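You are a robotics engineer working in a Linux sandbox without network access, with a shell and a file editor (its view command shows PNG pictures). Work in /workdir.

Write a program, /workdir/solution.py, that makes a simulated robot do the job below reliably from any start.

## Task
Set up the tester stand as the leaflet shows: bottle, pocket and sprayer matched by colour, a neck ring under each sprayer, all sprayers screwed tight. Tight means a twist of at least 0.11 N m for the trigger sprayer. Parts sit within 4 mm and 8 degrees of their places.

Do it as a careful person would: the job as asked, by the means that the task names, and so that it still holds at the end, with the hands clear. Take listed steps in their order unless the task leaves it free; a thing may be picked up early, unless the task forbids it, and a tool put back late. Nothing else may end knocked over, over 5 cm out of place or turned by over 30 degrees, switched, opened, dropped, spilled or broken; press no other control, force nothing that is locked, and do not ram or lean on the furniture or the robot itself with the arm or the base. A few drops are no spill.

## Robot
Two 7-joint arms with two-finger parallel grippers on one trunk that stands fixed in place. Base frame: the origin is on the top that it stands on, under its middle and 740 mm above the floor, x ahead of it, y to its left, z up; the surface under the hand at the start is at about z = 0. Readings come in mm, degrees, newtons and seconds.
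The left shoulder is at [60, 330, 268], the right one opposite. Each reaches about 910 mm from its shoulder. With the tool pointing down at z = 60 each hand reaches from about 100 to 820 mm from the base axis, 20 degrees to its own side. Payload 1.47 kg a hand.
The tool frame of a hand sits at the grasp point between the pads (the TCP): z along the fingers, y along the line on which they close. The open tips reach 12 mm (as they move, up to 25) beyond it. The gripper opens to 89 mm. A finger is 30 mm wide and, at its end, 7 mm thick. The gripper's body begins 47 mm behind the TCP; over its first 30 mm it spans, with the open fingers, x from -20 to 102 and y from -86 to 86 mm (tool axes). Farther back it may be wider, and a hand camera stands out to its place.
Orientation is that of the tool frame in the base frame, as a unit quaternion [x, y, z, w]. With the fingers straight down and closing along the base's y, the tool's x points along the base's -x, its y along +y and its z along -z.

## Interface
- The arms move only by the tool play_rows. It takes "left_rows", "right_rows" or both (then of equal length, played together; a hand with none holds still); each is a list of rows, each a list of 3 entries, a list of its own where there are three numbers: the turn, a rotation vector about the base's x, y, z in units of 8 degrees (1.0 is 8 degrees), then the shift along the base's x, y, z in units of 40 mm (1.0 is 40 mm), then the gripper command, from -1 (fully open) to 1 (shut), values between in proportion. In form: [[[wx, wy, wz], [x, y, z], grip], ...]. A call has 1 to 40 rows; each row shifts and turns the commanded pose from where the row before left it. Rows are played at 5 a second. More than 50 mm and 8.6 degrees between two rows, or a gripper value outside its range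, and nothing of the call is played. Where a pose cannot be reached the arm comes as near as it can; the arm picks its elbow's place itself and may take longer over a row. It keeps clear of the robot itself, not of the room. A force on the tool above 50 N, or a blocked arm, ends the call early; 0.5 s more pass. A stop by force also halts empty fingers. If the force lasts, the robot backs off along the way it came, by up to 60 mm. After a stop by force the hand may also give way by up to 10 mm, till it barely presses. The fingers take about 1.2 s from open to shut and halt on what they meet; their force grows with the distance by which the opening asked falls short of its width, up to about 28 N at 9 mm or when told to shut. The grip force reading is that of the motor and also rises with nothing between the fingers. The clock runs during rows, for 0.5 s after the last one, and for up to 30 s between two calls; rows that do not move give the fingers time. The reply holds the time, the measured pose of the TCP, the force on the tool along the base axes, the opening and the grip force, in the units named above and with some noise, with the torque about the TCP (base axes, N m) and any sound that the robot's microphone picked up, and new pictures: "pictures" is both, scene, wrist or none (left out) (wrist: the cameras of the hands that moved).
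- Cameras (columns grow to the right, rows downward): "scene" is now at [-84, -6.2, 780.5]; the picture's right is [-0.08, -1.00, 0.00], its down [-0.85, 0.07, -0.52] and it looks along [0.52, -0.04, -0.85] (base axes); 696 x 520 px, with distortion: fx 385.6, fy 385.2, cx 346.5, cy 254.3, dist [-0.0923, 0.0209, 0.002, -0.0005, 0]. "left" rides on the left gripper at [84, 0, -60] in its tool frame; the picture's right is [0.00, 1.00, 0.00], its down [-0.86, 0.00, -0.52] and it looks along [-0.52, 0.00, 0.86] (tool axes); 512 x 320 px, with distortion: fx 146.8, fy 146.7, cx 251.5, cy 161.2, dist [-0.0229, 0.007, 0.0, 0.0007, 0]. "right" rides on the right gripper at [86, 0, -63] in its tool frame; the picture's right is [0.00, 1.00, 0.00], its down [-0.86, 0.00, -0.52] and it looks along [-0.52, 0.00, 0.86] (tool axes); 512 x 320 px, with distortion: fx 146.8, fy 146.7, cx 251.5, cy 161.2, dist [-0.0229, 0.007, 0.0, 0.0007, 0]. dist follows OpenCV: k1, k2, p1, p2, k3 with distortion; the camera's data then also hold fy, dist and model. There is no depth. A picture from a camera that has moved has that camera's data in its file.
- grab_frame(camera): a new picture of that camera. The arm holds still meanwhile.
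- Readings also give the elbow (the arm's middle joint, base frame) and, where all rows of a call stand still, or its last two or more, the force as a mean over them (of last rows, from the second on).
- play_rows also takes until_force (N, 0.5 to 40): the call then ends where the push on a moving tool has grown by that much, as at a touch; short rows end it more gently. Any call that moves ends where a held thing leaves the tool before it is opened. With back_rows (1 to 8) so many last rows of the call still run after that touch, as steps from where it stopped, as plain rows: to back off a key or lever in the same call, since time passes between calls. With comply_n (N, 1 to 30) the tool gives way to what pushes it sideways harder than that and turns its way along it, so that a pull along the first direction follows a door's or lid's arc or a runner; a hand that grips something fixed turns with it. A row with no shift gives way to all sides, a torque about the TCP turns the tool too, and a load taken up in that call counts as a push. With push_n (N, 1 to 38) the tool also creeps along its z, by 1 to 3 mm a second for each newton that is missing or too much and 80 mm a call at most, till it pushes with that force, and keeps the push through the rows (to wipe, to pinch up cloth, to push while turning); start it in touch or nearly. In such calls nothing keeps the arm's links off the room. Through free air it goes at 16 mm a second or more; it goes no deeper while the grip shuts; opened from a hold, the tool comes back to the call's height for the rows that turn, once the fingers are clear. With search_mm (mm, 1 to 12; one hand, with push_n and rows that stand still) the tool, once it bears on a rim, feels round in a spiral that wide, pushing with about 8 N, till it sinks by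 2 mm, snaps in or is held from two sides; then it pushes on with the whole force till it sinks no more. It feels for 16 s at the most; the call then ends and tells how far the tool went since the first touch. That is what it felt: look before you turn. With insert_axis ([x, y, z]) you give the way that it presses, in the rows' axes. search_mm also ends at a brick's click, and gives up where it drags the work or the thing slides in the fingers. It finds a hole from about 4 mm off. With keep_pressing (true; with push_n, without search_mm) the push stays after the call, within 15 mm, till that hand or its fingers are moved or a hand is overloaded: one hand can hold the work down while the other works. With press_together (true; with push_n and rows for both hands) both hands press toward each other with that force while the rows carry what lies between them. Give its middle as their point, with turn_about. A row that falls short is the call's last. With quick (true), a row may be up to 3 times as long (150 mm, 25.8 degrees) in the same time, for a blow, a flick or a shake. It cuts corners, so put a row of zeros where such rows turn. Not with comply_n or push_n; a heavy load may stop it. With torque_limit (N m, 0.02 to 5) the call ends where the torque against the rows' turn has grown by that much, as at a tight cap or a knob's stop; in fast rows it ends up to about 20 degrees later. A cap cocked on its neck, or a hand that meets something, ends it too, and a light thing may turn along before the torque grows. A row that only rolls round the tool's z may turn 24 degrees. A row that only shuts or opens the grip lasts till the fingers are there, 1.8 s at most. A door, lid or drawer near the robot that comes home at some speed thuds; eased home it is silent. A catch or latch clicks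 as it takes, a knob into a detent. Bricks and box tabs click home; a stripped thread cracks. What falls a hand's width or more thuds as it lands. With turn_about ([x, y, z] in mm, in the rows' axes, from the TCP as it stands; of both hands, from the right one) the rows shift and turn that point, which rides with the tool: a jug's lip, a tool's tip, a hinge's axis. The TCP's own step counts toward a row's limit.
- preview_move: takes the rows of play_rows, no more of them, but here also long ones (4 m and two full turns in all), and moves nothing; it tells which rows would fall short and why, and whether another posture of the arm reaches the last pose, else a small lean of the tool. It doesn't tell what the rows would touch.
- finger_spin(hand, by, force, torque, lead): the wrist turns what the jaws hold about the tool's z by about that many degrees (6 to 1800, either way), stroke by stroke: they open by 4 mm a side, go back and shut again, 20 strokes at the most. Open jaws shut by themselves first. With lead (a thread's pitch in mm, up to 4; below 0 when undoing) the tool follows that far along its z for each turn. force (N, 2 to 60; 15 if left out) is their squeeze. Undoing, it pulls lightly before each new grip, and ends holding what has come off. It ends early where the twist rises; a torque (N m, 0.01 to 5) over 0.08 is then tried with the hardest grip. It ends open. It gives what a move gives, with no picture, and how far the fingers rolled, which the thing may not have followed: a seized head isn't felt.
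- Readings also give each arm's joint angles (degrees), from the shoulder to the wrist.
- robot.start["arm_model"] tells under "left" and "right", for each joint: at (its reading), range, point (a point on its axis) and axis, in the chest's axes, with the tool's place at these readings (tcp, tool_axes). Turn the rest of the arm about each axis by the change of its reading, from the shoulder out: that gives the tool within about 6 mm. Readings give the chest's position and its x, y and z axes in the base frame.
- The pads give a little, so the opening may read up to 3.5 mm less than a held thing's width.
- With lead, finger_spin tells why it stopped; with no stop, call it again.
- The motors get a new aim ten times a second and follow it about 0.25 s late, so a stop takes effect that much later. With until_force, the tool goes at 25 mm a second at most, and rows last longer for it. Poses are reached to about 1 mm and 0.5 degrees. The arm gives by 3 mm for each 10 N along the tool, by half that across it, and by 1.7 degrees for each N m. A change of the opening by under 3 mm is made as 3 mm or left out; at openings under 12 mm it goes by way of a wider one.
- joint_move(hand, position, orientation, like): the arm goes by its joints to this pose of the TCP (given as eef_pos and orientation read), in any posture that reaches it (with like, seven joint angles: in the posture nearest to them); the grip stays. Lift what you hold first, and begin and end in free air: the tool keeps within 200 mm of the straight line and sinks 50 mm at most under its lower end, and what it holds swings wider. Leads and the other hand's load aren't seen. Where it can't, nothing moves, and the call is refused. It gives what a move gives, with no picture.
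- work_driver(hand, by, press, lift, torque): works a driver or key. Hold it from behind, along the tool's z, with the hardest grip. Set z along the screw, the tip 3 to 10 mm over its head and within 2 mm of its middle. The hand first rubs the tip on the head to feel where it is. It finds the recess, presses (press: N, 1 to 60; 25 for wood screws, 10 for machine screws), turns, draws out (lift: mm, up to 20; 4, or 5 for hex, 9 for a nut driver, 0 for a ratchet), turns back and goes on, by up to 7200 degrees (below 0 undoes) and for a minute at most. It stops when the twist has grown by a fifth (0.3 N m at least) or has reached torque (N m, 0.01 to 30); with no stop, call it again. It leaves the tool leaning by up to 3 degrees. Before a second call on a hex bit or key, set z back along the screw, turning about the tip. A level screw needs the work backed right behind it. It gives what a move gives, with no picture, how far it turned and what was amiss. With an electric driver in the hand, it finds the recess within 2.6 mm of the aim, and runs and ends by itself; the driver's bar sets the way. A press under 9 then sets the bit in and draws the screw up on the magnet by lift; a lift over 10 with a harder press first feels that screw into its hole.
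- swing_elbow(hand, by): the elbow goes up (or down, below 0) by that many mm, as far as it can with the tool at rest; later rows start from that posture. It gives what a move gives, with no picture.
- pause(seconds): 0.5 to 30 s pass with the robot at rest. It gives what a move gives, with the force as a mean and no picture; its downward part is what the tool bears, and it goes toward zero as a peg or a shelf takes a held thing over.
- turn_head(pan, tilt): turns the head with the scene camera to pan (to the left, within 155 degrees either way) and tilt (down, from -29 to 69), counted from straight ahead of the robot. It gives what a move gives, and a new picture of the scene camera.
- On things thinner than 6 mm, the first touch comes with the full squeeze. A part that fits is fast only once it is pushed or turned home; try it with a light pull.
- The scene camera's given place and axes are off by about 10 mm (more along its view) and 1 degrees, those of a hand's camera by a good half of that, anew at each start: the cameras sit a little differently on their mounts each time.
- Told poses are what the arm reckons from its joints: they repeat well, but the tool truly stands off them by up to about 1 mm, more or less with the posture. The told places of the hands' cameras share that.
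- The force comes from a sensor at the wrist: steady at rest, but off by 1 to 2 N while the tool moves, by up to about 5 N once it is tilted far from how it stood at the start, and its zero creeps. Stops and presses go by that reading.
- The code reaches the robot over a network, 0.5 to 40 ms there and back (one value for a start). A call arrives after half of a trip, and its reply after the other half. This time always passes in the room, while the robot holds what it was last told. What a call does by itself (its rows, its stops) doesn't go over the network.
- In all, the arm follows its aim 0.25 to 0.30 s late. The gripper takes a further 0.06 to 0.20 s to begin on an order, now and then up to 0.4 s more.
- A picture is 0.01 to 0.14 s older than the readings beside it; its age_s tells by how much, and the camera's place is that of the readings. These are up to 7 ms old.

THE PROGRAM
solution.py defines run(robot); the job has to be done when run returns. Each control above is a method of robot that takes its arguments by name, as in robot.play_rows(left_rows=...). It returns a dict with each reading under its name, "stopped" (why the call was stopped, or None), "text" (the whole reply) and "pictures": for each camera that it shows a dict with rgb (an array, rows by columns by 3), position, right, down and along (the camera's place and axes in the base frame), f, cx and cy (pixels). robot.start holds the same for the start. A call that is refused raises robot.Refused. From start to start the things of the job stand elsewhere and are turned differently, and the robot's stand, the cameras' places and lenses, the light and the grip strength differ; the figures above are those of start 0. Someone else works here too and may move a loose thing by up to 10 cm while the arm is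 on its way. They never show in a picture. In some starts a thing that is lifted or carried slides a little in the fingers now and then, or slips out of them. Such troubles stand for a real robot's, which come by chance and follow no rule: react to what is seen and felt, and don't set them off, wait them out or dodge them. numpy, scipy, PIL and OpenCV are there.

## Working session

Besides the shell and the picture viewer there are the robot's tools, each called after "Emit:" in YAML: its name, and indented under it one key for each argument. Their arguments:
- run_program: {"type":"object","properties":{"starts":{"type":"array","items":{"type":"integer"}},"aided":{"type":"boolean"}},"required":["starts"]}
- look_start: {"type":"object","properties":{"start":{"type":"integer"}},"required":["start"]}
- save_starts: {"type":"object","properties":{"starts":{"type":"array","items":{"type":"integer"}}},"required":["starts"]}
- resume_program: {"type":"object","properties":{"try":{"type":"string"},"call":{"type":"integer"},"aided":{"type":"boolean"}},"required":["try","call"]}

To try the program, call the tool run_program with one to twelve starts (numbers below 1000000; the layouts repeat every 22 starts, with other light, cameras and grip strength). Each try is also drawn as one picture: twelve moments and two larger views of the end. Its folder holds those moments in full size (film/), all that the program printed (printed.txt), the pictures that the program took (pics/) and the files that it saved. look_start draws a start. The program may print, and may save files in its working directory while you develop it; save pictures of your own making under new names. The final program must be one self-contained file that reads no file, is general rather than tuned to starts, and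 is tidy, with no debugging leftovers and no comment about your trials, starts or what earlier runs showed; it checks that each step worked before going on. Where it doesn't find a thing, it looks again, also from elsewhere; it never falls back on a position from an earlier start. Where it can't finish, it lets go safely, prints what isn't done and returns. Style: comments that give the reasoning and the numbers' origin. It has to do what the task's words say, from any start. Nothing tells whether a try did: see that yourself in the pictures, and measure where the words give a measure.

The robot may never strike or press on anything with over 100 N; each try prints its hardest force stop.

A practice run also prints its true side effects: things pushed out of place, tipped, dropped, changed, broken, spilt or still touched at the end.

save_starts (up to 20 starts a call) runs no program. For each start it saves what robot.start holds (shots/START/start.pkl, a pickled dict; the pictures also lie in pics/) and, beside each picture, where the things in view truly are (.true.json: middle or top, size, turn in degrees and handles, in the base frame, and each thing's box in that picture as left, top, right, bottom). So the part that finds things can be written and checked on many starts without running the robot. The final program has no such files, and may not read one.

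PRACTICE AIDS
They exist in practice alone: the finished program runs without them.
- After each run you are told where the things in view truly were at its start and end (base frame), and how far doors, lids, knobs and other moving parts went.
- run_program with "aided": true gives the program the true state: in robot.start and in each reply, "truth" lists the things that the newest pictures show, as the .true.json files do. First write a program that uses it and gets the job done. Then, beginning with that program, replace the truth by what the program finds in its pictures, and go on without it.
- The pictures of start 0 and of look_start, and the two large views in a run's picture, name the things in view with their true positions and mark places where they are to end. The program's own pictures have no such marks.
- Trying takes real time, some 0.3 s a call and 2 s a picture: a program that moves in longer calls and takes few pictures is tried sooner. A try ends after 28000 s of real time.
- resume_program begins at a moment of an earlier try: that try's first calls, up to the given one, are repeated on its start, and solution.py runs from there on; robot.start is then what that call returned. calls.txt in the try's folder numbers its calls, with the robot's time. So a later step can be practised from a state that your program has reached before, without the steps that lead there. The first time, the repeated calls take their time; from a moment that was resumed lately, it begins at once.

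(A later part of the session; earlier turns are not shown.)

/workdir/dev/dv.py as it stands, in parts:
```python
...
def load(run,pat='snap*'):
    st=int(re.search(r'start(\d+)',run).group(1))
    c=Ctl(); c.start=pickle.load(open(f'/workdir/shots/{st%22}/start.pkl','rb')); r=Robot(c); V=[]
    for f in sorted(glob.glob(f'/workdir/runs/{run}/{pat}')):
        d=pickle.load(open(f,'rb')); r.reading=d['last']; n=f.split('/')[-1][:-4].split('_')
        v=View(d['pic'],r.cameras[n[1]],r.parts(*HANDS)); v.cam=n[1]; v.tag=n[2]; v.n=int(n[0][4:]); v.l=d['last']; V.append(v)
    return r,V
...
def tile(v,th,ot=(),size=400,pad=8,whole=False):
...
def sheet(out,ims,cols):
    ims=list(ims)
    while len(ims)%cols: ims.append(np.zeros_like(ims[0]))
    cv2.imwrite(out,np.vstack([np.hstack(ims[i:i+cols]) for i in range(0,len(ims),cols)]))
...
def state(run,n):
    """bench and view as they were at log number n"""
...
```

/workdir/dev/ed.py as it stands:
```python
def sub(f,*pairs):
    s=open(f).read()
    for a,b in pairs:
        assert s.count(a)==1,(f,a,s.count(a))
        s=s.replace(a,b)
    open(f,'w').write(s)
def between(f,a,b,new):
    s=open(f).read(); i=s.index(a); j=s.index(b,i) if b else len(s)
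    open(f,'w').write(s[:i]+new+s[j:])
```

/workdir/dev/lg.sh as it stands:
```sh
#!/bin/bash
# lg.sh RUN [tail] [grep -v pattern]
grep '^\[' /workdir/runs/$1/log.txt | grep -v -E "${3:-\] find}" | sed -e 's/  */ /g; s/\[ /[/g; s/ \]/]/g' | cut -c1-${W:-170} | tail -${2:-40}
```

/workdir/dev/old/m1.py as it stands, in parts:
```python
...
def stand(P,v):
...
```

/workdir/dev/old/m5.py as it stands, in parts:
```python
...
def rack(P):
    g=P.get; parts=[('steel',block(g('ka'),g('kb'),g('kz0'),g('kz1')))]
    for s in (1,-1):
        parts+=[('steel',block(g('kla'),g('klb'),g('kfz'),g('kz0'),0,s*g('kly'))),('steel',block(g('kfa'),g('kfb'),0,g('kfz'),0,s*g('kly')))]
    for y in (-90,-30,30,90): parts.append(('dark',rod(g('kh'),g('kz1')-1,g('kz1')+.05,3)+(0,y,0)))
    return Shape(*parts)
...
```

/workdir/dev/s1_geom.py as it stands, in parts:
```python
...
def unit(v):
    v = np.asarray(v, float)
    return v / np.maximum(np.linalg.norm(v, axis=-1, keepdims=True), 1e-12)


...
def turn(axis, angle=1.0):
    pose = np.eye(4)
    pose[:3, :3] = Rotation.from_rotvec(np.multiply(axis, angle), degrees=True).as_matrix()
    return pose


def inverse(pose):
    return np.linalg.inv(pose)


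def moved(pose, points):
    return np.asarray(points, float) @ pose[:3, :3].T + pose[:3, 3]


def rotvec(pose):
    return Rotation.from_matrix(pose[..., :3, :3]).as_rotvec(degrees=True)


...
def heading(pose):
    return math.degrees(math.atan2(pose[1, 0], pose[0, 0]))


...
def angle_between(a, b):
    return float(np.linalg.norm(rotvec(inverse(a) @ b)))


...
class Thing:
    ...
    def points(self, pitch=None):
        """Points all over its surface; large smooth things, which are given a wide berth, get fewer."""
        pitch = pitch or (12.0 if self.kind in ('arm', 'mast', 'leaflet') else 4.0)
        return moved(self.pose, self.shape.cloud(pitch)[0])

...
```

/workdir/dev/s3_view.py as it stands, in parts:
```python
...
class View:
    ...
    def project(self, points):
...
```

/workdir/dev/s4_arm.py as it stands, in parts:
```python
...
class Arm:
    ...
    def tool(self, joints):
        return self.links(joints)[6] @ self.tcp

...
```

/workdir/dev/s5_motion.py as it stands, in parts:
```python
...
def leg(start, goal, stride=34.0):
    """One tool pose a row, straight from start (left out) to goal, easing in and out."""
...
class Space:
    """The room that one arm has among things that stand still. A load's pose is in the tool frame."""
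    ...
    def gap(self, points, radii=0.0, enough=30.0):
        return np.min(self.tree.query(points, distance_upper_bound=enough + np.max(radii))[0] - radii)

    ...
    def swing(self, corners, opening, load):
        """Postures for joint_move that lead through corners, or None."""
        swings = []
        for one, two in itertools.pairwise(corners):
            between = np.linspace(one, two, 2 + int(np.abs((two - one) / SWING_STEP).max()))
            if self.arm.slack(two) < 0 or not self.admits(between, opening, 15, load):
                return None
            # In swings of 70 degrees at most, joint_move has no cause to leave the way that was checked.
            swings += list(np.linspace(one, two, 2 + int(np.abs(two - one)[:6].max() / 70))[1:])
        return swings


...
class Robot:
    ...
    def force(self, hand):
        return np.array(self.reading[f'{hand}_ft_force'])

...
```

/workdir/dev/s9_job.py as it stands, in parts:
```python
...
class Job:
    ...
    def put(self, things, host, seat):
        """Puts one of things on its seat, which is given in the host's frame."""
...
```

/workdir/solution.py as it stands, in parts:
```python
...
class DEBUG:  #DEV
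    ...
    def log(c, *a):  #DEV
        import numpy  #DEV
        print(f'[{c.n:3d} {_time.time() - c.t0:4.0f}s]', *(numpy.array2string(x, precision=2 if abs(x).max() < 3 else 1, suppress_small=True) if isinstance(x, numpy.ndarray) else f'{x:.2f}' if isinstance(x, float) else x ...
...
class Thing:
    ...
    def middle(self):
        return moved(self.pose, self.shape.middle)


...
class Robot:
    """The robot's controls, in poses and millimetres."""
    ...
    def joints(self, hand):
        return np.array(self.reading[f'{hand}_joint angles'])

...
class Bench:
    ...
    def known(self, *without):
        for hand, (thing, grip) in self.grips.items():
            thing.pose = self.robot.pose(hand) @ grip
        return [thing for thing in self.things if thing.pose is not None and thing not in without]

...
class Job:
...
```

```bash
cd /workdir/dev; W=200 ./lg.sh 019_start7 40; ls ../runs/019_start7/pics | tr '\n' ' '
```

```text
[54 1167s] pick post right [212.2 -64.5 32.] tilt 25 38 1.67
[54 1169s] watch play_rows [205.6 -31.1 104.2] [65.9 1.9 5.8 135.8 -13.7 64.8 -21.9] [129.8 723.5 425.9] [-85.0, -89.0, -87.0, -90.0]
[54 1170s] watch play_rows [205.6 -31.1 104.2] [65.9 1.9 5.8 135.8 -13.7 64.8 -21.9] [129.8 723.5 425.9] [-85.0, -89.0, -87.0, -90.0]
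[55 1171s] see post [0.16 0.29 0.] 0.47 off [1.5 2.4 -0.]
[55 1173s] watch play_rows [208.2 -47.1 70.4] [65. 3.9 5.4 140.3 -15.8 58.3 -21.4] [129.8 723.5 425.9] [-85.0, -89.0, -87.0, -90.0]
[55 1174s] watch play_rows [208.2 -47. 70.5] [65. 3.9 5.4 140.3 -15.8 58.3 -21.4] [129.8 723.5 425.9] [-85.0, -89.0, -87.0, -90.0]
[55 1176s] watch play_rows [213.1 -64.1 31.5] [63.7 7.9 4.5 144. -18.8 50.7 -19.8] [129.8 723.5 425.9] [-85.0, -89.0, -87.0, -90.0]
[55 1177s] watch play_rows [213. -64.1 31.5] [63.7 7.9 4.5 144. -18.8 50.7 -19.8] [129.8 723.5 425.9] [-85.0, -89.0, -87.0, -90.0]
[55 1177s] gripped post 16.10 [0.6 0.2 0.6] [-0.16 -0.76 -0.47]
[55 1181s] way out [(0, [0.0, 0.0]), (20, [-40.0, 0.0]), (20, [-35.0, -20.0])]
[55 1184s] watch play_rows [212.7 -64. 41.4] [63.7 6.2 4.8 144. -18.1 52.4 -20.5] [129.8 723.5 425.9] [-85.0, -89.0, -87.0, -90.0]
[55 1185s] hand over post [260. 47.7 228.4]
[55 1188s] watch play_rows [212.7 -64. 41.4] [63.7 6.2 4.8 144. -18.1 52.4 -20.5] [128.7 724.6 425.9] [-85.0, -89.0, -87.0, -90.0]
[55 1191s] watch play_rows [212.7 -64.5 271.8] [68. -15.9 2.4 125.4 -12.6 91.9 -30.8] [128.8 724.5 425.9] [-85.0, -89.0, -87.0, -90.0]
[55 1195s] watch joint_move [259.9 47.5 271.3] [52.5 -28.8 3.2 148.7 40.2 34.7 117.2] [128.8 724.5 425.9] [-85.0, -89.0, -56.0, -90.0]
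[55 1197s] watch play_rows [260.4 47.7 228.] [57.6 -24.6 0.2 152.3 45.8 27. 110.8] [128.8 724.5 425.9] [-85.0, -89.0, -56.0, -90.0]
[55 1199s] watch joint_move [260.4 47.6 228.2] [57.6 -24.7 0.2 152.3 45.8 27.1 110.8] [259.4 250.3 277.1] [-85.0, -89.0, -56.0, -90.0]
[55 1201s] watch play_rows [260.5 47.8 228.2] [57.6 -24.6 0.2 152.3 45.8 27.1 110.8] [259.5 250.2 248.6] [-85.0, -89.0, -56.0, -90.0]
[56 1202s] held post [-0.25 -0.09 -0.22] [0.23 0.01 0.08] 0.52 17 off [-0.6 -0.9 -0.6] off [-0.5 -0.8 -0.3]
[56 1205s] watch play_rows [260.5 47.7 228.2] [57.6 -24.7 0.2 152.3 45.8 27.1 110.8] [260.9 213.9 240.2] [-85.0, -89.0, -56.0, -90.0]
[56 1206s] watch play_rows [260.5 47.8 228.2] [57.6 -24.6 0.2 152.3 45.8 27.1 110.8] [260.9 213.9 240.1] [-85.0, -89.0, -56.0, -90.0]
755_right.json 755_right.png 757_scene.json 757_scene.png 759_scene.json 759_scene.png 760_right.json 760_right.png 762_scene.json 762_scene.png 764_scene.json 764_scene.png 766_scene.json 766_scene.png 768_scene.json 768_scene.png 770_scene.json 770_scene.png 772_scene.json 772_scene.png 774_scene.json 774_scene.png 776_scene.json 776_scene.png 778_scene.json 778_scene.png 780_scene.json 780_scene.png 782_scene.json 782_scene.png 783_left.json 783_left.png 785_scene.json 785_scene.png 787_scene.json 787_scene.png 
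```

```bash
cd /workdir/dev; export OMP_NUM_THREADS=1; python - <<'E'
from dv import *
run,n='018_start7',54
r2,b2,_=state(run,n+1); grip=b2.grips['right'][1]; arm=r2.arms['right']; load=b2.post.put(grip)
red=Space(arm,[b2.sprayers['red']])
a=np.array([68.,-15.9,2.4,125.4,-12.6,91.9,-30.8]); c=np.array([52.5,-28.8,3.2,148.7,40.2,34.7,117.2])
for k in np.linspace(0,1,13):
    q=a+(c-a)*k; p=arm.tool(q); ends=moved(p@grip,[(0,0,125),(0,0,-125)])
    print('%.2f'%k,p[:3,3],ends[0],ends[1],'%.0f'%red.gap(moved(p,load.points(4.)),enough=300))
print('cartesian')
for p in leg(arm.tool(a),arm.tool(c),300)[::2]:
    ends=moved(p@grip,[(0,0,125),(0,0,-125)]); print(p[:3,3],ends[0],ends[1],'%.0f'%red.gap(moved(p,load.points(4.)),enough=300))
print(b2.sprayers['red'].points().min(0),b2.sprayers['red'].points().max(0))
import pickle
print(r2.arms['right'].limits.T)
E
```

```text
0.00 [212.6 -64.3 271.6] [ 242.  -192.   248.6] [185.9  51.6 247.9] 93
0.08 [203.6 -51.1 261.5] [ 204.1 -179.2  225.7] [205.1  69.6 249.6] 86
0.17 [196.1 -37.3 253.9] [ 166.6 -158.   206.3] [227.1  80.  253.4] 78
0.25 [190.4 -23.2 248.8] [ 131.9 -128.2  191.7] [250.3  82.  257.6] 71
0.33 [187.   -9.1 246. ] [102.9 -90.6 182.9] [272.5  75.7 260.9] 62
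0.42 [186.3   4.5 245.2] [ 82.1 -46.9 180.4] [291.8  61.8 262.1] 52
0.50 [188.4  17.2 246.2] [ 71.8   0.5 184.2] [306.2  42.2 260.6] 41
0.58 [193.4  28.4 248.7] [ 73.9  48.4 193.8] [314.1  18.9 256.4] 33
0.67 [201.5  37.8 252.3] [ 89.1  93.5 208. ] [314.8  -5.5 249.9] 29
0.75 [212.4  44.8 256.6] [117.1 132.1 225.2] [308.3 -28.1 241.9] 26
0.83 [226.   49.1 261.4] [156.6 161.1 243.6] [295.6 -46.4 233.8] 26
0.92 [242.   50.  266.1] [205.2 177.8 261. ] [278.6 -58.7 226.8] 30
1.00 [259.8  47.5 270.6] [259.7 180.4 275.6] [259.9 -63.9 222.4] 34
cartesian
[213.3 -62.7 271.6] [ 248.1 -189.   248.7] [181.9  52.1 247.8] 93
[216.7 -54.6 271.6] [ 277.6 -170.7  249.3] [162.5  51.2 247.1] 91
[220.8 -44.9 271.5] [ 309.3 -142.   250.9] [142.6  44.2 245.5] 82
[224.9 -35.1 271.4] [ 335.4 -107.   253.2] [127.7  31.8 243.4] 66
[229.  -25.4 271.3] [354.4 -67.3 256.1] [118.9  15.3 240.7] 50
[233.1 -15.7 271.2] [365.3 -24.9 259.4] [117.2  -3.5 237.6] 39
[237.2  -6.  271.1] [367.8  18.2 262.8] [122.9 -22.9 234.4] 38
[241.4   3.7 271. ] [361.9  59.8 266.2] [135.8 -41.  231.3] 39
[245.5  13.4 270.9] [348.3  97.9 269.4] [155.5 -55.9 228.3] 44
[249.6  23.2 270.8] [328.1 130.6 272.1] [180.9 -66.2 225.9] 49
[253.7  32.9 270.7] [302.8 156.5 274.1] [210.7 -70.5 223.9] 48
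[257.8  42.6 270.6] [274.4 174.5 275.3] [243.2 -67.9 222.7] 41
[259.8  47.5 270.6] [259.7 180.4 275.6] [259.9 -63.9 222.4] 34
[294.4  -7.1  46.5] [370.7  24.1 208.8]
[[-175. -116. -175.   -3. -175.  -95. -175.]
 [ 175.  118.  175.  181.  175.  178.  175.]]
```

```bash
cd /workdir/dev; export OMP_NUM_THREADS=1; python - <<'E'
from dv import *
run,n='018_start7',54
r2,b2,_=state(run,n+1); grip=b2.grips['right'][1]; arm=r2.arms['right']; load=b2.post.put(grip)
red=Space(arm,[b2.sprayers['red']])
a=np.array([68.,-15.9,2.4,125.4,-12.6,91.9,-30.8]); c=np.array([52.5,-28.8,3.2,148.7,40.2,34.7,117.2])
for j in range(7):
  out=[]
  for lead in (-.3,-.2,-.1,.1,.2,.3):
    g=[]
    for k in np.linspace(-.3,1.3,50):
        kk=np.full(7,k); kk[j]+=lead; q=a+(c-a)*np.clip(kk,0,1); g.append(red.gap(moved(arm.tool(q),load.points(4.)),enough=300))
    out.append(round(min(g)))
  print(j+1,out)
print(grip, b2.post.shape.corners.min(0))
E
ls ../runs/019_start7/film; grep -n joint_move ../runs/019_start7/calls.txt | tail -3; cat ../runs/019_start7/pics/774_scene.json | head -c 600
```

```text
1 [28, 27, 26, 24, 24, 24]
2 [2, 9, 18, 33, 34, 34]
3 [25, 25, 26, 26, 26, 26]
4 [34, 34, 34, 13, 1, 1]
5 [22, 24, 25, 25, 23, 23]
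6 [34, 19, 22, 28, 28, 28]
7 [23, 23, 23, 29, 33, 34]
[[-0.4  0.  -0.9  4.4]
 [-0.  -1.   0.  -0. ]
 [-0.9  0.   0.4 23.7]
 [ 0.   0.   0.   1. ]] [  -8.   -8. -125.]
00_0s.png
01_51s.png
02_154s.png
03_244s.png
04_377s.png
05_591s.png
06_901s.png
07_1110s.png
08_1216s.png
09_1227s.png
10_1240s.png
11_1245s.png
697:697 1207.4 s joint_move
719:719 1236.4 s joint_move
723:723 1240.2 s joint_move
{"position": [-84.1, -4.6, 780.2], "right": [-0.0611, -0.9981, 0.0], "down": [-0.8524, 0.0522, -0.5202], "along": [0.5192, -0.0318, -0.854], "f": 325.6, "cx": 346.5, "cy": 254.3, "fy": 325.3, "dist": [-0.0923, 0.0209, 0.002, -0.0005, 0], "model": "radial", "age_s": 0.042}
```

```bash
cd /workdir/dev; python build.py resume 018_start7 54; cat >> ../solution.py <<'E'

_call = Robot.call
def _watched(self, control, **a):
    if control == 'joint_move' and DEBUG.bench.grips:
        arm = self.arms['right']; q0, q1 = self.joints('right'), np.array(a['like'])
        def jm(q, tag):
            pose = arm.tool(q); t0 = _call(self, 'pause', seconds=0.5)['time']
            r = _call(self, 'joint_move', hand='right', position=pose[:3, 3].tolist(), like=q.tolist(), orientation=Rotation.from_matrix(pose[:3, :3]).as_quat().tolist())
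            t = self.controls.grab_frame(camera='scene')
            DEBUG.log(tag, r['time'] - t0, self.pose('right')[:3, 3], self.joints('right') - q, [x['yaw'] for x in t['truth'] if 'sprayer' in x['name']], DEBUG.bench.known() and DEBUG.bench.post.middle(), [x['centre'] for x in t['truth'] if 'post' in x['name']])
            return r
        for k in np.linspace(0, 1, 7)[1:]: r = jm(q0 + k * (q1 - q0), f'step {k:.2f}')
        print(r['text'])
        for k in (.5, 0, .5, 1): jm(q0 + k * (q1 - q0), f'half {k:.2f}')
        r = jm(q0, 'back'); print(r['text']); r = jm(q1, 'forth'); print(r['text'])
        raise SystemExit
    return _call(self, control, **a)
Robot.call = _watched
Job.finish = lambda self: None
E
```

```text
resume at call ['699']
1991 lines
```

Emit:
resume_program:
  try: "018_start7"
  call: 699
  aided: true

```text
start 7: the program ran to its end; ended at 1266 s after 46 calls; force stops 0; side effects: none; picture: runs/020_start7/film.png
truly, at the start (base frame, mm): spray bottle middle [273.0, 175.0, 80.0], turned 95.0 degrees; neck ring middle [347.0, -247.0, 9.0], turned -93.0 degrees; spray bottle middle [509.0, 337.0, 80.0], turned 62.0 degrees; neck ring middle [207.0, -244.0, 9.0], turned -62.0 degrees; spray bottle middle [519.0, 103.0, 80.0], turned 139.0 degrees; neck ring middle [335.0, -392.0, 9.0], turned 170.0 degrees; spray bottle middle [402.0, 183.0, 80.0], turned 41.0 degrees; neck ring middle [153.0, -459.0, 9.0], turned 49.0 degrees; square post middle [212.0, -72.0, 8.0], turned -82.0 degrees; tester sign middle [409.0, 396.0, 45.0], turned -122.0 degrees; trigger sprayer middle [422.0, -380.0, 96.0], turned -90.0 degrees; trigger sprayer middle [452.0, -179.0, 20.0], turned -90.0 degrees; trigger sprayer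 middle [422.0, -440.0, 96.0], turned -90.0 degrees; trigger sprayer middle [422.0, -320.0, 96.0], turned -90.0 degrees
truly, at the end (base frame, mm): spray bottle middle [458.0, 8.0, 118.0], turned 87.0 degrees; neck ring middle [457.0, 8.0, 173.0], turned -89.0 degrees; spray bottle middle [458.0, -108.0, 118.0], turned 87.0 degrees; spray bottle middle [341.0, 8.0, 88.0], turned 89.0 degrees; neck ring middle [341.0, 8.0, 143.0], turned -26.0 degrees; spray bottle middle [342.0, -108.0, 88.0], turned 89.0 degrees; square post middle [219.0, -12.0, 30.0], turned 154.0 degrees; tester sign middle [409.0, 396.0, 45.0], turned -122.0 degrees; trigger sprayer middle [450.0, 8.0, 158.0], turned -85.0 degrees; trigger sprayer middle [333.0, 8.0, 128.0], turned -93.0 degrees; trigger sprayer middle [334.0, -109.0, 128.0], turned -88.0 degrees
time: 1245.8
left_eef_pos: [129.0, 724.5, 426.0]
left_orientation: [0.766, 0.643, 0.001, 0.0]
left_ft_force: [-0.8, -0.4, -0.5]
left_torque: [0.06, -0.12, 0.01]
left_grip_width: 38.9
left_grasp_force: 0.2
left_joint angles: [-80.0, -12.1, -0.1, 97.1, 0.0, 94.9, -0.1]
left_elbow: [57.9, 320.1, 566.0]
right_eef_pos: [260.5, 47.2, 271.9]
right_orientation: [-0.67, 0.67, 0.225, 0.226]
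right_ft_force: [0.4, 0.7, -0.9]
right_torque: [-0.07, 0.07, 0.01]
right_grip_width: 16.1
right_grasp_force: 27.9
right_joint angles: [53.6, -29.0, 2.2, 148.8, 39.2, 34.2, 118.0]
right_elbow: [0.8, -406.0, 549.9]
chest position: [-0.1, 0.0, 268.0]
chest axes: [[1.0, 0.0, 0.0], [0.0, 1.0, 0.0], [0.0, 0.0, 1.0]]
head pan, tilt: [-3.5, 58.7]
time: 1262.4
left_eef_pos: [128.8, 724.6, 426.0]
left_orientation: [0.766, 0.643, 0.001, 0.0]
left_ft_force: [-0.5, -0.5, -0.7]
left_torque: [0.08, -0.09, 0.02]
left_grip_width: 38.9
left_grasp_force: 0.1
left_joint angles: [-80.0, -12.1, -0.1, 97.1, 0.0, 94.9, -0.1]
left_elbow: [57.9, 320.1, 566.0]
right_eef_pos: [184.9, 0.9, 244.9]
right_orientation: [0.931, 0.258, -0.25, 0.065]
right_ft_force: [0.3, -0.4, -0.5]
right_torque: [0.06, 0.09, -0.05]
right_grip_width: 3.7
right_grasp_force: 0.1
right_joint angles: [65.2, -1.8, -5.8, 116.0, 14.0, 92.3, 25.8]
right_elbow: [83.1, -293.0, 562.9]
chest position: [-0.1, 0.0, 268.0]
chest axes: [[1.0, 0.0, 0.0], [0.0, 1.0, 0.0], [0.0, 0.0, 1.0]]
head pan, tilt: [-3.5, 58.7]
heard: thud
stopped (right hand): the held thing left the tool; the commanded pose is now the measured one
time: 1266.0
left_eef_pos: [129.0, 724.5, 426.0]
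left_orientation: [0.766, 0.643, 0.001, 0.0]
left_ft_force: [-0.5, -0.4, -0.6]
left_torque: [0.06, -0.08, 0.01]
left_grip_width: 38.9
left_grasp_force: 0.1
left_joint angles: [-80.0, -12.1, -0.1, 97.1, 0.0, 94.9, -0.1]
left_elbow: [57.9, 320.1, 566.0]
right_eef_pos: [260.5, 47.7, 271.7]
right_orientation: [-0.668, 0.672, 0.227, 0.226]
right_ft_force: [0.6, 0.2, -0.8]
right_torque: [0.02, 0.1, 0.03]
right_grip_width: 3.7
right_grasp_force: 0.1
right_joint angles: [53.2, -28.8, 2.6, 148.7, 39.7, 34.4, 117.9]
right_elbow: [1.1, -405.0, 550.2]
chest position: [-0.1, 0.0, 268.0]
chest axes: [[1.0, 0.0, 0.0], [0.0, 1.0, 0.0], [0.0, 0.0, 1.0]]
head pan, tilt: [-3.5, 58.7]
```

```bash
cd /workdir/dev; W=200 ./lg.sh 020_start7 12; tail -22 ../runs/020_start7/printed.txt | cut -c1-300
```

```text
[55 26s] step 0.17 1.20 [195. -37.9 253.] [-1.72 0.1 1.57 -0.05 0.39 0.12 -0.39] [-85.0, -89.0, -87.0, -90.0] [196.1 -39. 228.9] [[196.0, -40.0, 229.0]]
[55 28s] step 0.33 1.30 [187.2 -9.8 245.2] [-3.8 -0.3 3.3 0.3 1.2 -0.2 -1.1] [-85.0, -89.0, -87.0, -90.0] [188.6 -7.5 221.2] [[188.0, -8.0, 221.0]]
[55 31s] step 0.50 1.20 [189.1 16.3 245.2] [-2.15 -0.29 1.8 0.25 0.98 -0.14 -0.77] [-85.0, -89.0, -87.0, -90.0] [190.6 20.7 221.6] [[190.0, 21.0, 221.0]]
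[55 34s] step 0.67 1.20 [202.5 37.4 252.3] [-0.66 0.01 0.47 -0.11 0.37 0.18 -0.26] [-85.0, -89.0, -87.0, -90.0] [203.7 43.4 229.] [[203.0, 44.0, 229.0]]
[55 36s] step 0.83 1.30 [226.4 48.9 261.5] [-1.98 0.01 1.73 -0.16 1.56 0.51 -1.15] [-85.0, -89.0, -87.0, -90.0] [226.9 56.7 238.7] [[227.0, 57.0, 239.0]]
[55 39s] step 1.00 1.20 [260.5 47.2 271.9] [-2.49 -0.08 2.2 -0.21 1.35 0.73 -0.94] [-85.0, -89.0, -87.0, -90.0] [260.5 57.4 250.1] [[261.0, 58.0, 250.0]]
[55 43s] half 0.50 2.20 [188.7 16.4 245.5] [-0.65 0.01 0.5 -0.05 0.48 0.16 -0.47] [-85.0, -89.0, -87.0, -90.0] [190.1 20.7 221.8] [[190.0, 21.0, 222.0]]
[55 47s] half 0.00 2.20 [210.6 -65.3 270.5] [1.4 0.2 -1.2 -0.1 -0.4 0.1 0.3] [-85.0, -89.0, -87.0, -90.0] [211.9 -70.6 247.] [[212.0, -71.0, 245.0]]
[55 51s] half 0.50 2.20 [189.1 16.7 246.1] [-2.45 0.01 2.2 -0.15 0.98 0.36 -0.77] [-85.0, -89.0, -87.0, -90.0] [190.6 21. 222.4] [[190.0, 21.0, 220.0]]
[55 55s] half 1.00 2.20 [260.5 47.1 271.] [-2.59 0.12 2.2 -0.31 1.55 0.93 -1.14] [-85.0, -89.0, -87.0, -90.0] [260.5 57.3 249.2] [[261.0, 58.0, 247.0]]
[55 60s] back 2.60 [184.9 0.9 244.9] [-3.4 14.5 -8. -9.9 26.6 0.5 56.8] [-85.0, -89.0, -93.0, -88.0] [178.5 -2.7 221.9] [[219.0, -12.0, 30.0]]
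[55 63s] forth 2.60 [260.5 47.7 271.7] [-2.89 0.12 2.6 -0.31 1.85 0.93 -1.04] [-85.0, -89.0, -93.0, -88.0] [260.5 57.9 249.9] [[219.0, -12.0, 30.0]]
heard: thud
stopped (right hand): the held thing left the tool; the commanded pose is now the measured one
time: 1266.0
left_eef_pos: [129.0, 724.5, 426.0]
left_orientation: [0.766, 0.643, 0.001, 0.0]
left_ft_force: [-0.5, -0.4, -0.6]
left_torque: [0.06, -0.08, 0.01]
left_grip_width: 38.9
left_grasp_force: 0.1
left_joint angles: [-80.0, -12.1, -0.1, 97.1, 0.0, 94.9, -0.1]
left_elbow: [57.9, 320.1, 566.0]
right_eef_pos: [260.5, 47.7, 271.7]
right_orientation: [-0.668, 0.672, 0.227, 0.226]
right_ft_force: [0.6, 0.2, -0.8]
right_torque: [0.02, 0.1, 0.03]
right_grip_width: 3.7
right_grasp_force: 0.1
right_joint angles: [53.2, -28.8, 2.6, 148.7, 39.7, 34.4, 117.9]
right_elbow: [1.1, -405.0, 550.2]
chest position: [-0.1, 0.0, 268.0]
chest axes: [[1.0, 0.0, 0.0], [0.0, 1.0, 0.0], [0.0, 0.0, 1.0]]
head pan, tilt: [-3.5, 58.7]
```

```bash
cd /workdir/dev; export OMP_NUM_THREADS=1; python - <<'E'
from dv import *
r2,b2,_=state('018_start7',55); arm=r2.arms['right']
a=np.array([68.6,-16.3,2.2,125.9,-12.6,91.8,-31]); c=np.array([53.6,-29.0,2.2,148.8,39.2,34.2,118.0]); s=np.array([65.2,-1.8,-5.8,116.0,14.0,92.3,25.8])
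S=arm.tool(s); print(S[:3,3],S[:3,2],S[:3,0]); A,C=arm.tool(a),arm.tool(c)
for k in np.linspace(0.1,0.7,13):
    p=arm.tool(a+(c-a)*k); sl=A@turn(rotvec(inverse(A)@C),k)
    print('%.2f'%k,p[:3,3]-S[:3,3],'lin %.0f slerp %.0f'%(angle_between(p,S),angle_between(sl,S)),p[:3,2],sl[:3,2])
E
grep -h -B1 joint_move ../runs/018_start6/calls.txt | head -0; python - <<'E'
import inspect
E
```

```text
[185.1   0.7 245. ] [-0.4 -0.2 -0.9] [ 0.7  0.4 -0.5]
0.10 [ 14.8 -50.   14.1] lin 58 slerp 89 [ 0.  -0.3 -0.9] [ 0.2 -0.4 -0.9]
0.15 [ 10.5 -41.6   9.7] lin 50 slerp 98 [-0.  -0.3 -1. ] [ 0.3 -0.3 -0.9]
0.20 [  6.8 -33.1   6.1] lin 43 slerp 106 [-0.  -0.2 -1. ] [ 0.4 -0.3 -0.9]
0.25 [  3.9 -24.6   3.4] lin 36 slerp 114 [-0.1 -0.2 -1. ] [ 0.4 -0.2 -0.9]
0.30 [  1.8 -16.1   1.5] lin 30 slerp 123 [-0.1 -0.1 -1. ] [ 0.4 -0.2 -0.9]
0.35 [ 0.6 -7.7  0.4] lin 26 slerp 131 [-0.1 -0.  -1. ] [ 0.5 -0.1 -0.9]
0.40 [0.3 0.5 0. ] lin 25 slerp 139 [-0.1  0.  -1. ] [ 0.5 -0.  -0.9]
0.45 [1.1 8.4 0.3] lin 27 slerp 148 [-0.1  0.1 -1. ] [ 0.5  0.1 -0.9]
0.50 [ 2.9 15.9  1.3] lin 32 slerp 156 [-0.1  0.1 -1. ] [ 0.5  0.1 -0.9]
0.55 [ 5.7 22.9  2.7] lin 38 slerp 164 [-0.2  0.2 -1. ] [ 0.5  0.2 -0.8]
0.60 [ 9.6 29.3  4.6] lin 46 slerp 173 [-0.2  0.2 -1. ] [ 0.5  0.3 -0.8]
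0.65 [14.6 35.   6.9] lin 54 slerp 179 [-0.2  0.3 -0.9] [ 0.4  0.4 -0.8]
0.70 [20.6 39.8  9.5] lin 63 slerp 171 [-0.1  0.4 -0.9] [ 0.4  0.4 -0.8]
```

```bash
cd /workdir/dev; export OMP_NUM_THREADS=1; python - <<'E'
from dv import *
np.set_printoptions(precision=2,suppress=True)
r2,b2,_=state('018_start7',55); arm=r2.arms['right']; grip=b2.grips['right'][1]
a=np.array([68.6,-16.3,2.2,125.9,-12.6,91.8,-31]); c=np.array([53.6,-29.0,2.2,148.8,39.2,34.2,118.0]); s=np.array([65.2,-1.8,-5.8,116.0,14.0,92.3,25.8])
for n,q in (('A',a),('C',c),('lin.4',a+(c-a)*.4),('S',s)):
    p=arm.tool(q); print(n,'up in tool',p[2,:3],'z',p[:3,2],'post ends',moved(p@grip,[(0,0,125),(0,0,-125)]).round().tolist())
E
```

```text
A up in tool [-0.42 -0.   -0.91] z [ 0.1  -0.41 -0.91] post ends [[241.0, -193.0, 248.0], [182.0, 50.0, 247.0]]
C up in tool [-0.61 -0.   -0.8 ] z [ 0.    0.61 -0.8 ] post ends [[261.0, 180.0, 277.0], [261.0, -64.0, 224.0]]
lin.4 up in tool [-0.1  -0.08 -0.99] z [-0.12  0.02 -0.99] post ends [[85.0, -57.0, 180.0], [287.0, 65.0, 262.0]]
S up in tool [-0.5  -0.01 -0.87] z [-0.43 -0.25 -0.87] post ends [[71.0, -67.0, 233.0], [285.0, 61.0, 211.0]]
```

```bash
cd /workdir/dev; python - <<'E'
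from ed import *
sub('s5_motion.py',('''            # In swings of 70 degrees at most, joint_move has no cause to leave the way that was checked.
            swings += list(np.linspace(one, two, 2 + int(np.abs(two - one)[:6].max() / 70))[1:])
        return swings
''','''            swings += self.pieces(one, two)
        return swings

    def pieces(self, one, two):
        """Halves a swing till joint_move has no cause to leave the way that was checked.

        That control evens out the tool's tilt between the ends, which can dip a long load by a hand's width.
        """
        ups = np.array([self.arm.tool(posture)[2, :3] for posture in np.linspace(one, two, 5)])
        uneven = np.linalg.norm(ups - unit(np.linspace(ups[0], ups[-1], 5)), axis=1).max()
        if uneven < math.radians(4) and np.abs(two - one)[:6].max() < 80:
            return [two]
        return self.pieces(one, (one + two) / 2) + self.pieces((one + two) / 2, two)
'''))
E
W=210 ./lg.sh 018_start3 300 NOTHING | awk '/pick red sprayer/{f=1} f' | head -42
```

```text
[47 798s] pick red sprayer right [458.2 -427.5 32.9] tilt 48 16.20 6.58
[48 806s] see red sprayer [-0.56 1.33 -0.06] 0.78 off [2.2 -0.2 0.2]
[48 812s] gripped red sprayer 4.30 [-1.5 -0.4 -1.5] [-0.21 0.54 -0.99]
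[48 814s] way out [(343, [69.0, -40.0]), (533, [80.0, 0.0]), (676, [40.0, -69.0])]
[48 819s] TROUBLE the red sprayer tight on its bottle - the red sprayer did not come free t 719.50
[49 825s] back off right [47. -22.9 46.5] 21064.46
[49 845s] TROUBLE the red sprayer tight on its bottle - there is no free spot for the red sprayer t 725.30
[50 864s] back off right [49.8 -13.9 47.2] 32861.94
[50 868s] hand over red sprayer [230.9 59.8 269.6]
[50 874s] TROUBLE the red sprayer tight on its bottle - the right hand was stopped in row 5 (right hand): the force on the tool passed its limit at 78 N (the readings are from after the stop); the commanded pos
[51 878s] back off right [28.9 -63.7 -3.3] 18242.09
[51 896s] TROUBLE the red sprayer tight on its bottle - there is no free spot for the red sprayer t 759.40
[52 916s] back off right [47.5 -27.5 43.5] 12345.03
[52 920s] hand over red sprayer [260. 42.9 192.5]
[52 923s] TROUBLE the red sprayer tight on its bottle - the right hand was stopped in row 4 (right hand): the force on the tool passed its limit at 58 N (the readings are from after the stop); the commanded pos
[53 928s] back off right [55.3 -0.7 42.9] 479.04
[53 930s] hand over red sprayer [260. 34.1 217.7]
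[53 933s] TROUBLE the red sprayer tight on its bottle - the right hand was stopped in row 4 (right hand): the force on the tool passed its limit at 60 N (the readings are from after the stop); the commanded pos
[54 938s] back off right [0. 0. 70.] 677.86
[54 943s] hand over red sprayer [248.6 41.3 197.5]
[54 946s] TROUBLE the red sprayer tight on its bottle - the right hand was stopped in row 5 (right hand): the held thing left the tool; the commanded pose is now the measured one t 803.10
[55 950s] dropped [490.5 -446.7 246.9] [([424.0, -381.0, 96.0], 0), ([422.0, -260.0, 96.0], 0), ([445.0, -396.0, 82.0], 180), ([334.0, -107.0, 128.0], 0)]
[55 952s] pick green sprayer right [436.8 -253.4 176.3] tilt 0 48 0.00
[56 958s] see blue sprayer [1.25 2.6 -0.] 0.36 off [-0.6 1.6 -0.5]
[56 958s] see green sprayer [-6.6 -7.5 0.] 0.80 off [-0.2 -0.4 -0.5]
[56 961s] pick green sprayer right [430.2 -260.4 176.3] tilt 0 48 0.00
[57 966s] see blue sprayer [1.03 2.24 0.] 0.34 off [-0.8 1.3 -0.5]
[57 966s] see green sprayer [-0.49 -0.04 0.] 0.86 off [-0.6 -0.4 -0.5]
[57 971s] gripped green sprayer 25.90 [0. 0.4 -0.2] [-0.39 0.75 -0.54]
[58 980s] held green sprayer [0.6 0.1 3.3] [-0.06 0.4 0.] 0.62 2 off [-2.3 -0.5 4.] off [-1.5 -0.7 0.6]
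[58 980s] line up green bottle [-0.11 -1.13 0.01] 0.43 miss 4.29 off [0.4 -1.8 -0.2]
[59 983s] held green sprayer [0.26 0.11 -0.06] [-0.06 0.14 0.02] 0.65 1 off [-1.9 0.1 0.] off [-1.6 -0.1 0.1]
[59 983s] line up green bottle [-0.06 -1.24 0.01] 0.49 miss 1.07 off [0.5 -2. -0.2]
[59 992s] lowered [0.6 -0.3 -3.7] [-0.1 0.3 -0.7]
[59 1002s] lowered [-0.1 0.5 5.2] [-0.2 0.1 0.3]
[59 1011s] pressed [1. 0.7 5.3] [-0.7 -0.4 8.2] [-0.07 0.16 0.01] side [-14.1 -5.2 0.] 0.01 0
[59 1025s] lowered [-0.26 -0.06 0.21] [-0.2 0.4 0.3]
[59 1031s] engaged [456.9 -108.5 193.7] -3.81 0.00
[59 1038s] stroke 120.05 [0.7 0.6 56.8] [-0.3 0. 3.9] 0.02 152.20 25.90 
[59 1060s] stroke 300.46 [1.7 0.4 53.6] [0.5 -0.1 4.3] 0.02 153.20 25.90 
[59 1081s] stroke 480.61 [0.7 0.5 54.] [1.3 0.2 3.5] 0.03 153.30 25.90 
[59 1101s] stroke 660.97 [1.4 0.7 53.6] [0.9 -0.4 3.7] 0.02 153.50 25.90 
```

```bash
cd /workdir/dev; export OMP_NUM_THREADS=1; python - <<'E'
from dv import *
ims=[]
r,b,v=state('018_start3',48); ims.append(tile(v,[b.sprayers['red'],b.rack,b.sprayers['green'],b.sprayers['blue']],size=640,whole=True))
print(b.rack.pose[:3,3],heading(b.rack.pose),b.stand.pose[:3,3],[ (c,s.pose[:3,3],s.pose[:3,2],s.pose[:3,0]) for c,s in b.sprayers.items()])
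for n in (49,51,54):
    r,b,v=state('018_start3',n); im=v.image; p=v.project(np.array([[430,-420,60.]]))[0].astype(int)
    ims.append(cv2.resize(np.clip(im[p[1]-60:p[1]+40,p[0]-80:p[0]+80,::-1]*190,0,255).astype(np.uint8),(640,400),interpolation=cv2.INTER_CUBIC))
    print(n,r.pose('right')[:3,3],r.force('right'),[(t['centre'],t['tilt']) for t in DEBUG.truth if 'sprayer' in t['name']], b.sprayers['red'].middle())
sheet('../v/a.png',ims,2)
E
```

```text
[ 430.2 -351.4    0. ] 179.85822081513112 [400.5 -50.4  -0. ] [('white', array([ 342.7, -108.1,  155.4]), array([0., 0., 1.]), array([ 1., -0., -0.])), ('red', array([ 383.4, -493. ,   17.1]), array([-0.7, -0.7, -0. ]), array([-0.7,  0.7,  0. ])), ('green', array([ 436.8, -253.4,  122.5]), array([-0., -0.,  1.]), array([ 1. , -0.1,  0. ])), ('blue', array([ 430.5, -382.1,  122.5]), array([-0.,  0.,  1.]), array([ 1., -0.,  0.]))]
49 [ 458.  -425.6   44.3] [-1.2 -0.7 -0.2] [([422.0, -380.0, 96.0], 0), ([422.0, -260.0, 96.0], 0), ([407.0, -477.0, 26.0], 95), ([334.0, -107.0, 128.0], 0)] [ 410.2 -478.8   29.6]
51 [ 468.3 -427.4  103.4] [ 3.2 -1.5 -3.3] [([422.0, -380.0, 96.0], 0), ([422.0, -260.0, 96.0], 0), ([412.0, -472.0, 74.0], 104), ([334.0, -107.0, 128.0], 0)] [ 420.9 -480.4   86.7]
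54 [ 488.2 -446.1  134.4] [-2.1 -1.2 -2.6] [([422.0, -380.0, 96.0], 0), ([422.0, -260.0, 96.0], 0), ([418.0, -446.0, 78.0], 130), ([334.0, -107.0, 128.0], 0)] [ 440.  -498.2  117.5]
```

View /workdir/v/a.png

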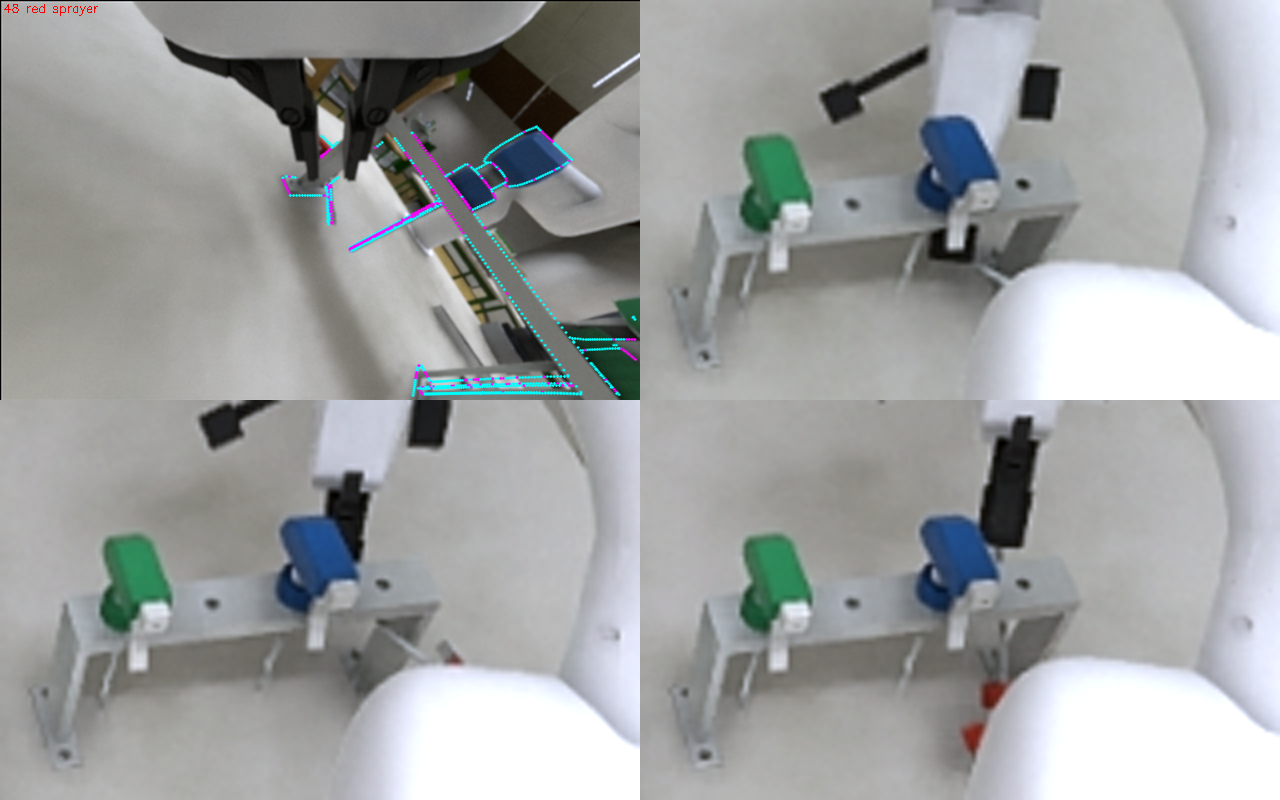

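```bash
cd /workdir/dev; W=170 ./lg.sh 018_start3 400 NOTHING | grep -E 'find|see .*sprayer|TROUBLE' | grep -v 'red sprayer tight' | head -50
```

```text
[11 77s] find leaflet [658.3 301.6 133.2] lean 0 [0.45 0.88 0.36 0.34 0.65 0.88 0.31 0.51 0.4 0.88 0.3 0.88 0.88 0.31
[11 79s] find rack [430.4 -350.9 61.3] lean 0 [0.46 0.23 0.26 0.19 0.33] 
[11 84s] find blue bottle [303.6 161.1 79.7] lean 0 [0.67 0.68 0.69 0.65 0.49] off [1.6 0.1 -0.3]
[11 89s] find green bottle [415.5 323.9 79.8] lean 0 [0.69 0.69 0.68 0.69 0.69] off [0.5 -0.1 -0.2]
[11 94s] find red bottle [443. 158.7 79.8] lean 0 [0.68 0.67 0.68 0.69 0.4] off [0. -0.3 -0.2]
[11 98s] find white bottle [287.1 277.1 79.8] lean 0 [0.68 0.68 0.68 0.66 0.48] off [1.1 0.1 -0.2]
[11 99s] find ring [338.9 -194.2 9.] lean 0 [0.7] off [0.9 -1.2 0.]
[11 100s] find ring [246.6 -270.4 9.] lean 0 [0.64] off [-0.4 -1.4 0.]
[11 101s] find ring [267.1 -460.4 9.] lean 0 [0.57] off [-0.9 -2.4 0.]
[11 102s] find ring [169.2 -418.7 9.] lean 0 [0.57] off [-0.8 -1.7 0.]
[11 106s] find post [229.6 -107.8 8.] lean 90 [0.69 0.69 0.2 0.58 0.69] off [0.6 0.2 -0.]
[11 108s] find blue sprayer [420.8 -381.4 95.5] lean 0 [0. 0. 0. 0. 0.46 0.73 0. 0.] off [-1.2 -1.4 -0.5]
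[11 111s] find green sprayer [420.9 -260.9 95.5] lean 0 [0.42 0.73 0. 0. 0. 0. 0. 0.] off [-1.1 -0.9 -0.5]
[11 114s] find red sprayer [438.9 -260.9 95.5] lean 0 [0. 0. 0. 0. 0. 0. 0. 0.] off [16.9 -0.9 -0.5]
[11 117s] find white sprayer [421.6 -320.8 95.5] lean 0 [0. 0. 0.47 0.71 0. 0. 0.2 0.25] off [-0.4 -0.8 -0.5]
[11 125s] find red sprayer [407.8 -478.4 17.5] lean 92 [0.67 0.67 0.67 0.67 0.64] off [2.8 -1.4 -0.5]
[11 126s] find sign [197. 289.1 44.5] lean 0 [0.83 0.83 0.83 0.35 0.2] off [1. 0.1 -0.5]
[31 423s] see green sprayer [-0.59 -1.37 0.] 0.14 off [-1.3 -2.9 -0.5]
[31 424s] find green sprayer [447.4 -286.8 95.5] lean 0 [0.08 0.71 0. 0. 0. 0. 0.07 0.08] off [25.4 -26.8 -0.5]
[35 468s] TROUBLE a ring on the red bottle - the right hand did not get hold of the ring t 414.10
[37 473s] find ring [77.2 -447.6 9.] lean 0 [0.59 0.] off [-0.8 -0.6 -0.]
[38 476s] see green sprayer [-0.55 -0.07 -0.] 0.13 off [24.9 -26.9 -0.5]
[38 476s] find green sprayer [428.5 -252.9 95.5] lean 0 [0.65 0.71 0. 0. 0. 0. 0. 0.] off [6.5 7.1 -0.5]
[45 558s] see green sprayer [-1.77 -1.21 -0.] 0.35 off [4.7 5.9 -0.5]
[45 558s] see white sprayer [3.2 0.1 -0.] 0.65 off [3.9 -0.3 -0.5]
[48 806s] see red sprayer [-0.56 1.33 -0.06] 0.78 off [2.2 -0.2 0.2]
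[56 958s] see blue sprayer [1.25 2.6 -0.] 0.36 off [-0.6 1.6 -0.5]
[56 958s] see green sprayer [-6.6 -7.5 0.] 0.80 off [-0.2 -0.4 -0.5]
[57 966s] see blue sprayer [1.03 2.24 0.] 0.34 off [-0.8 1.3 -0.5]
[57 966s] see green sprayer [-0.49 -0.04 0.] 0.86 off [-0.6 -0.4 -0.5]
[61 1195s] see blue sprayer [0.6 3.9 -0.] 0.41 off [-1.2 2.9 -0.5]
[61 1196s] find blue sprayer [422.9 -378.6 95.5] lean 0 [0. 0. 0. 0. 0.32 0.4 0. 0.] off [-1.1 2.4 -0.5]
[61 1196s] find red sprayer [444.1 -265.5 95.5] lean 0 [0. 0. 0. 0. 0. 0. 0. 0.] off [20.1 115.5 -0.5]
[61 1197s] find blue sprayer [422.8 -378.2 95.5] lean 0 [0.18 0.16 0.27 0.17 0.27 0.41] off [-1.2 2.8 -0.5]
[61 1198s] find red sprayer [424.8 -440.5 17.4] lean 92 [0. 0.18 0.18 0.19 0.19 0.] off [-20.2 -44.5 -64.6]
[64 1210s] find blue sprayer [422.1 -380.3 95.5] lean 0 [0. 0. 0. 0. 0.33 0.56 0. 0.] off [-1.9 0.7 -0.5]
[64 1211s] find red sprayer [441.3 -260.1 95.5] lean 0 [0. 0. 0. 0. 0. 0. 0. 0.] off [17.3 120.9 -0.5]
[64 1213s] find red sprayer [425. -326.4 16.7] lean 95 [0.18 0.17 0.15 0.12 0.12 0.17 0.17 0.1 0.1 0.15 0.] off [1. 54.6 -79.3]
[65 1223s] see blue sprayer [1.29 -1.5 -0.] 0.80 off [-0.6 -0.8 -0.5]
[70 1507s] find red sprayer [437.3 -257.5 95.5] lean 0 [0. 0. 0. 0. 0. 0. 0. 0.] off [-8.7 137.5 13.5]
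[70 1509s] find red sprayer [431.6 -446.2 16.9] lean 94 [0.14 0.16 0.15 0.16 0.17 0.28 0.25 0.16 0.17 0.17 0.] off [-14.4 -51.2 -65.1]
[70 1554s] find red sprayer [440.3 -392.9 83.1] lean 175 [0.53 0.25 0.33 0.22 0.1 0.26 0.2 0.34 0.36 0.38 0.37 0.32 0.32 0.36
[71 1580s] see red sprayer [3.7 -3.6 -0.5] 0.60 off [-1.9 -1.5 0.5]
```

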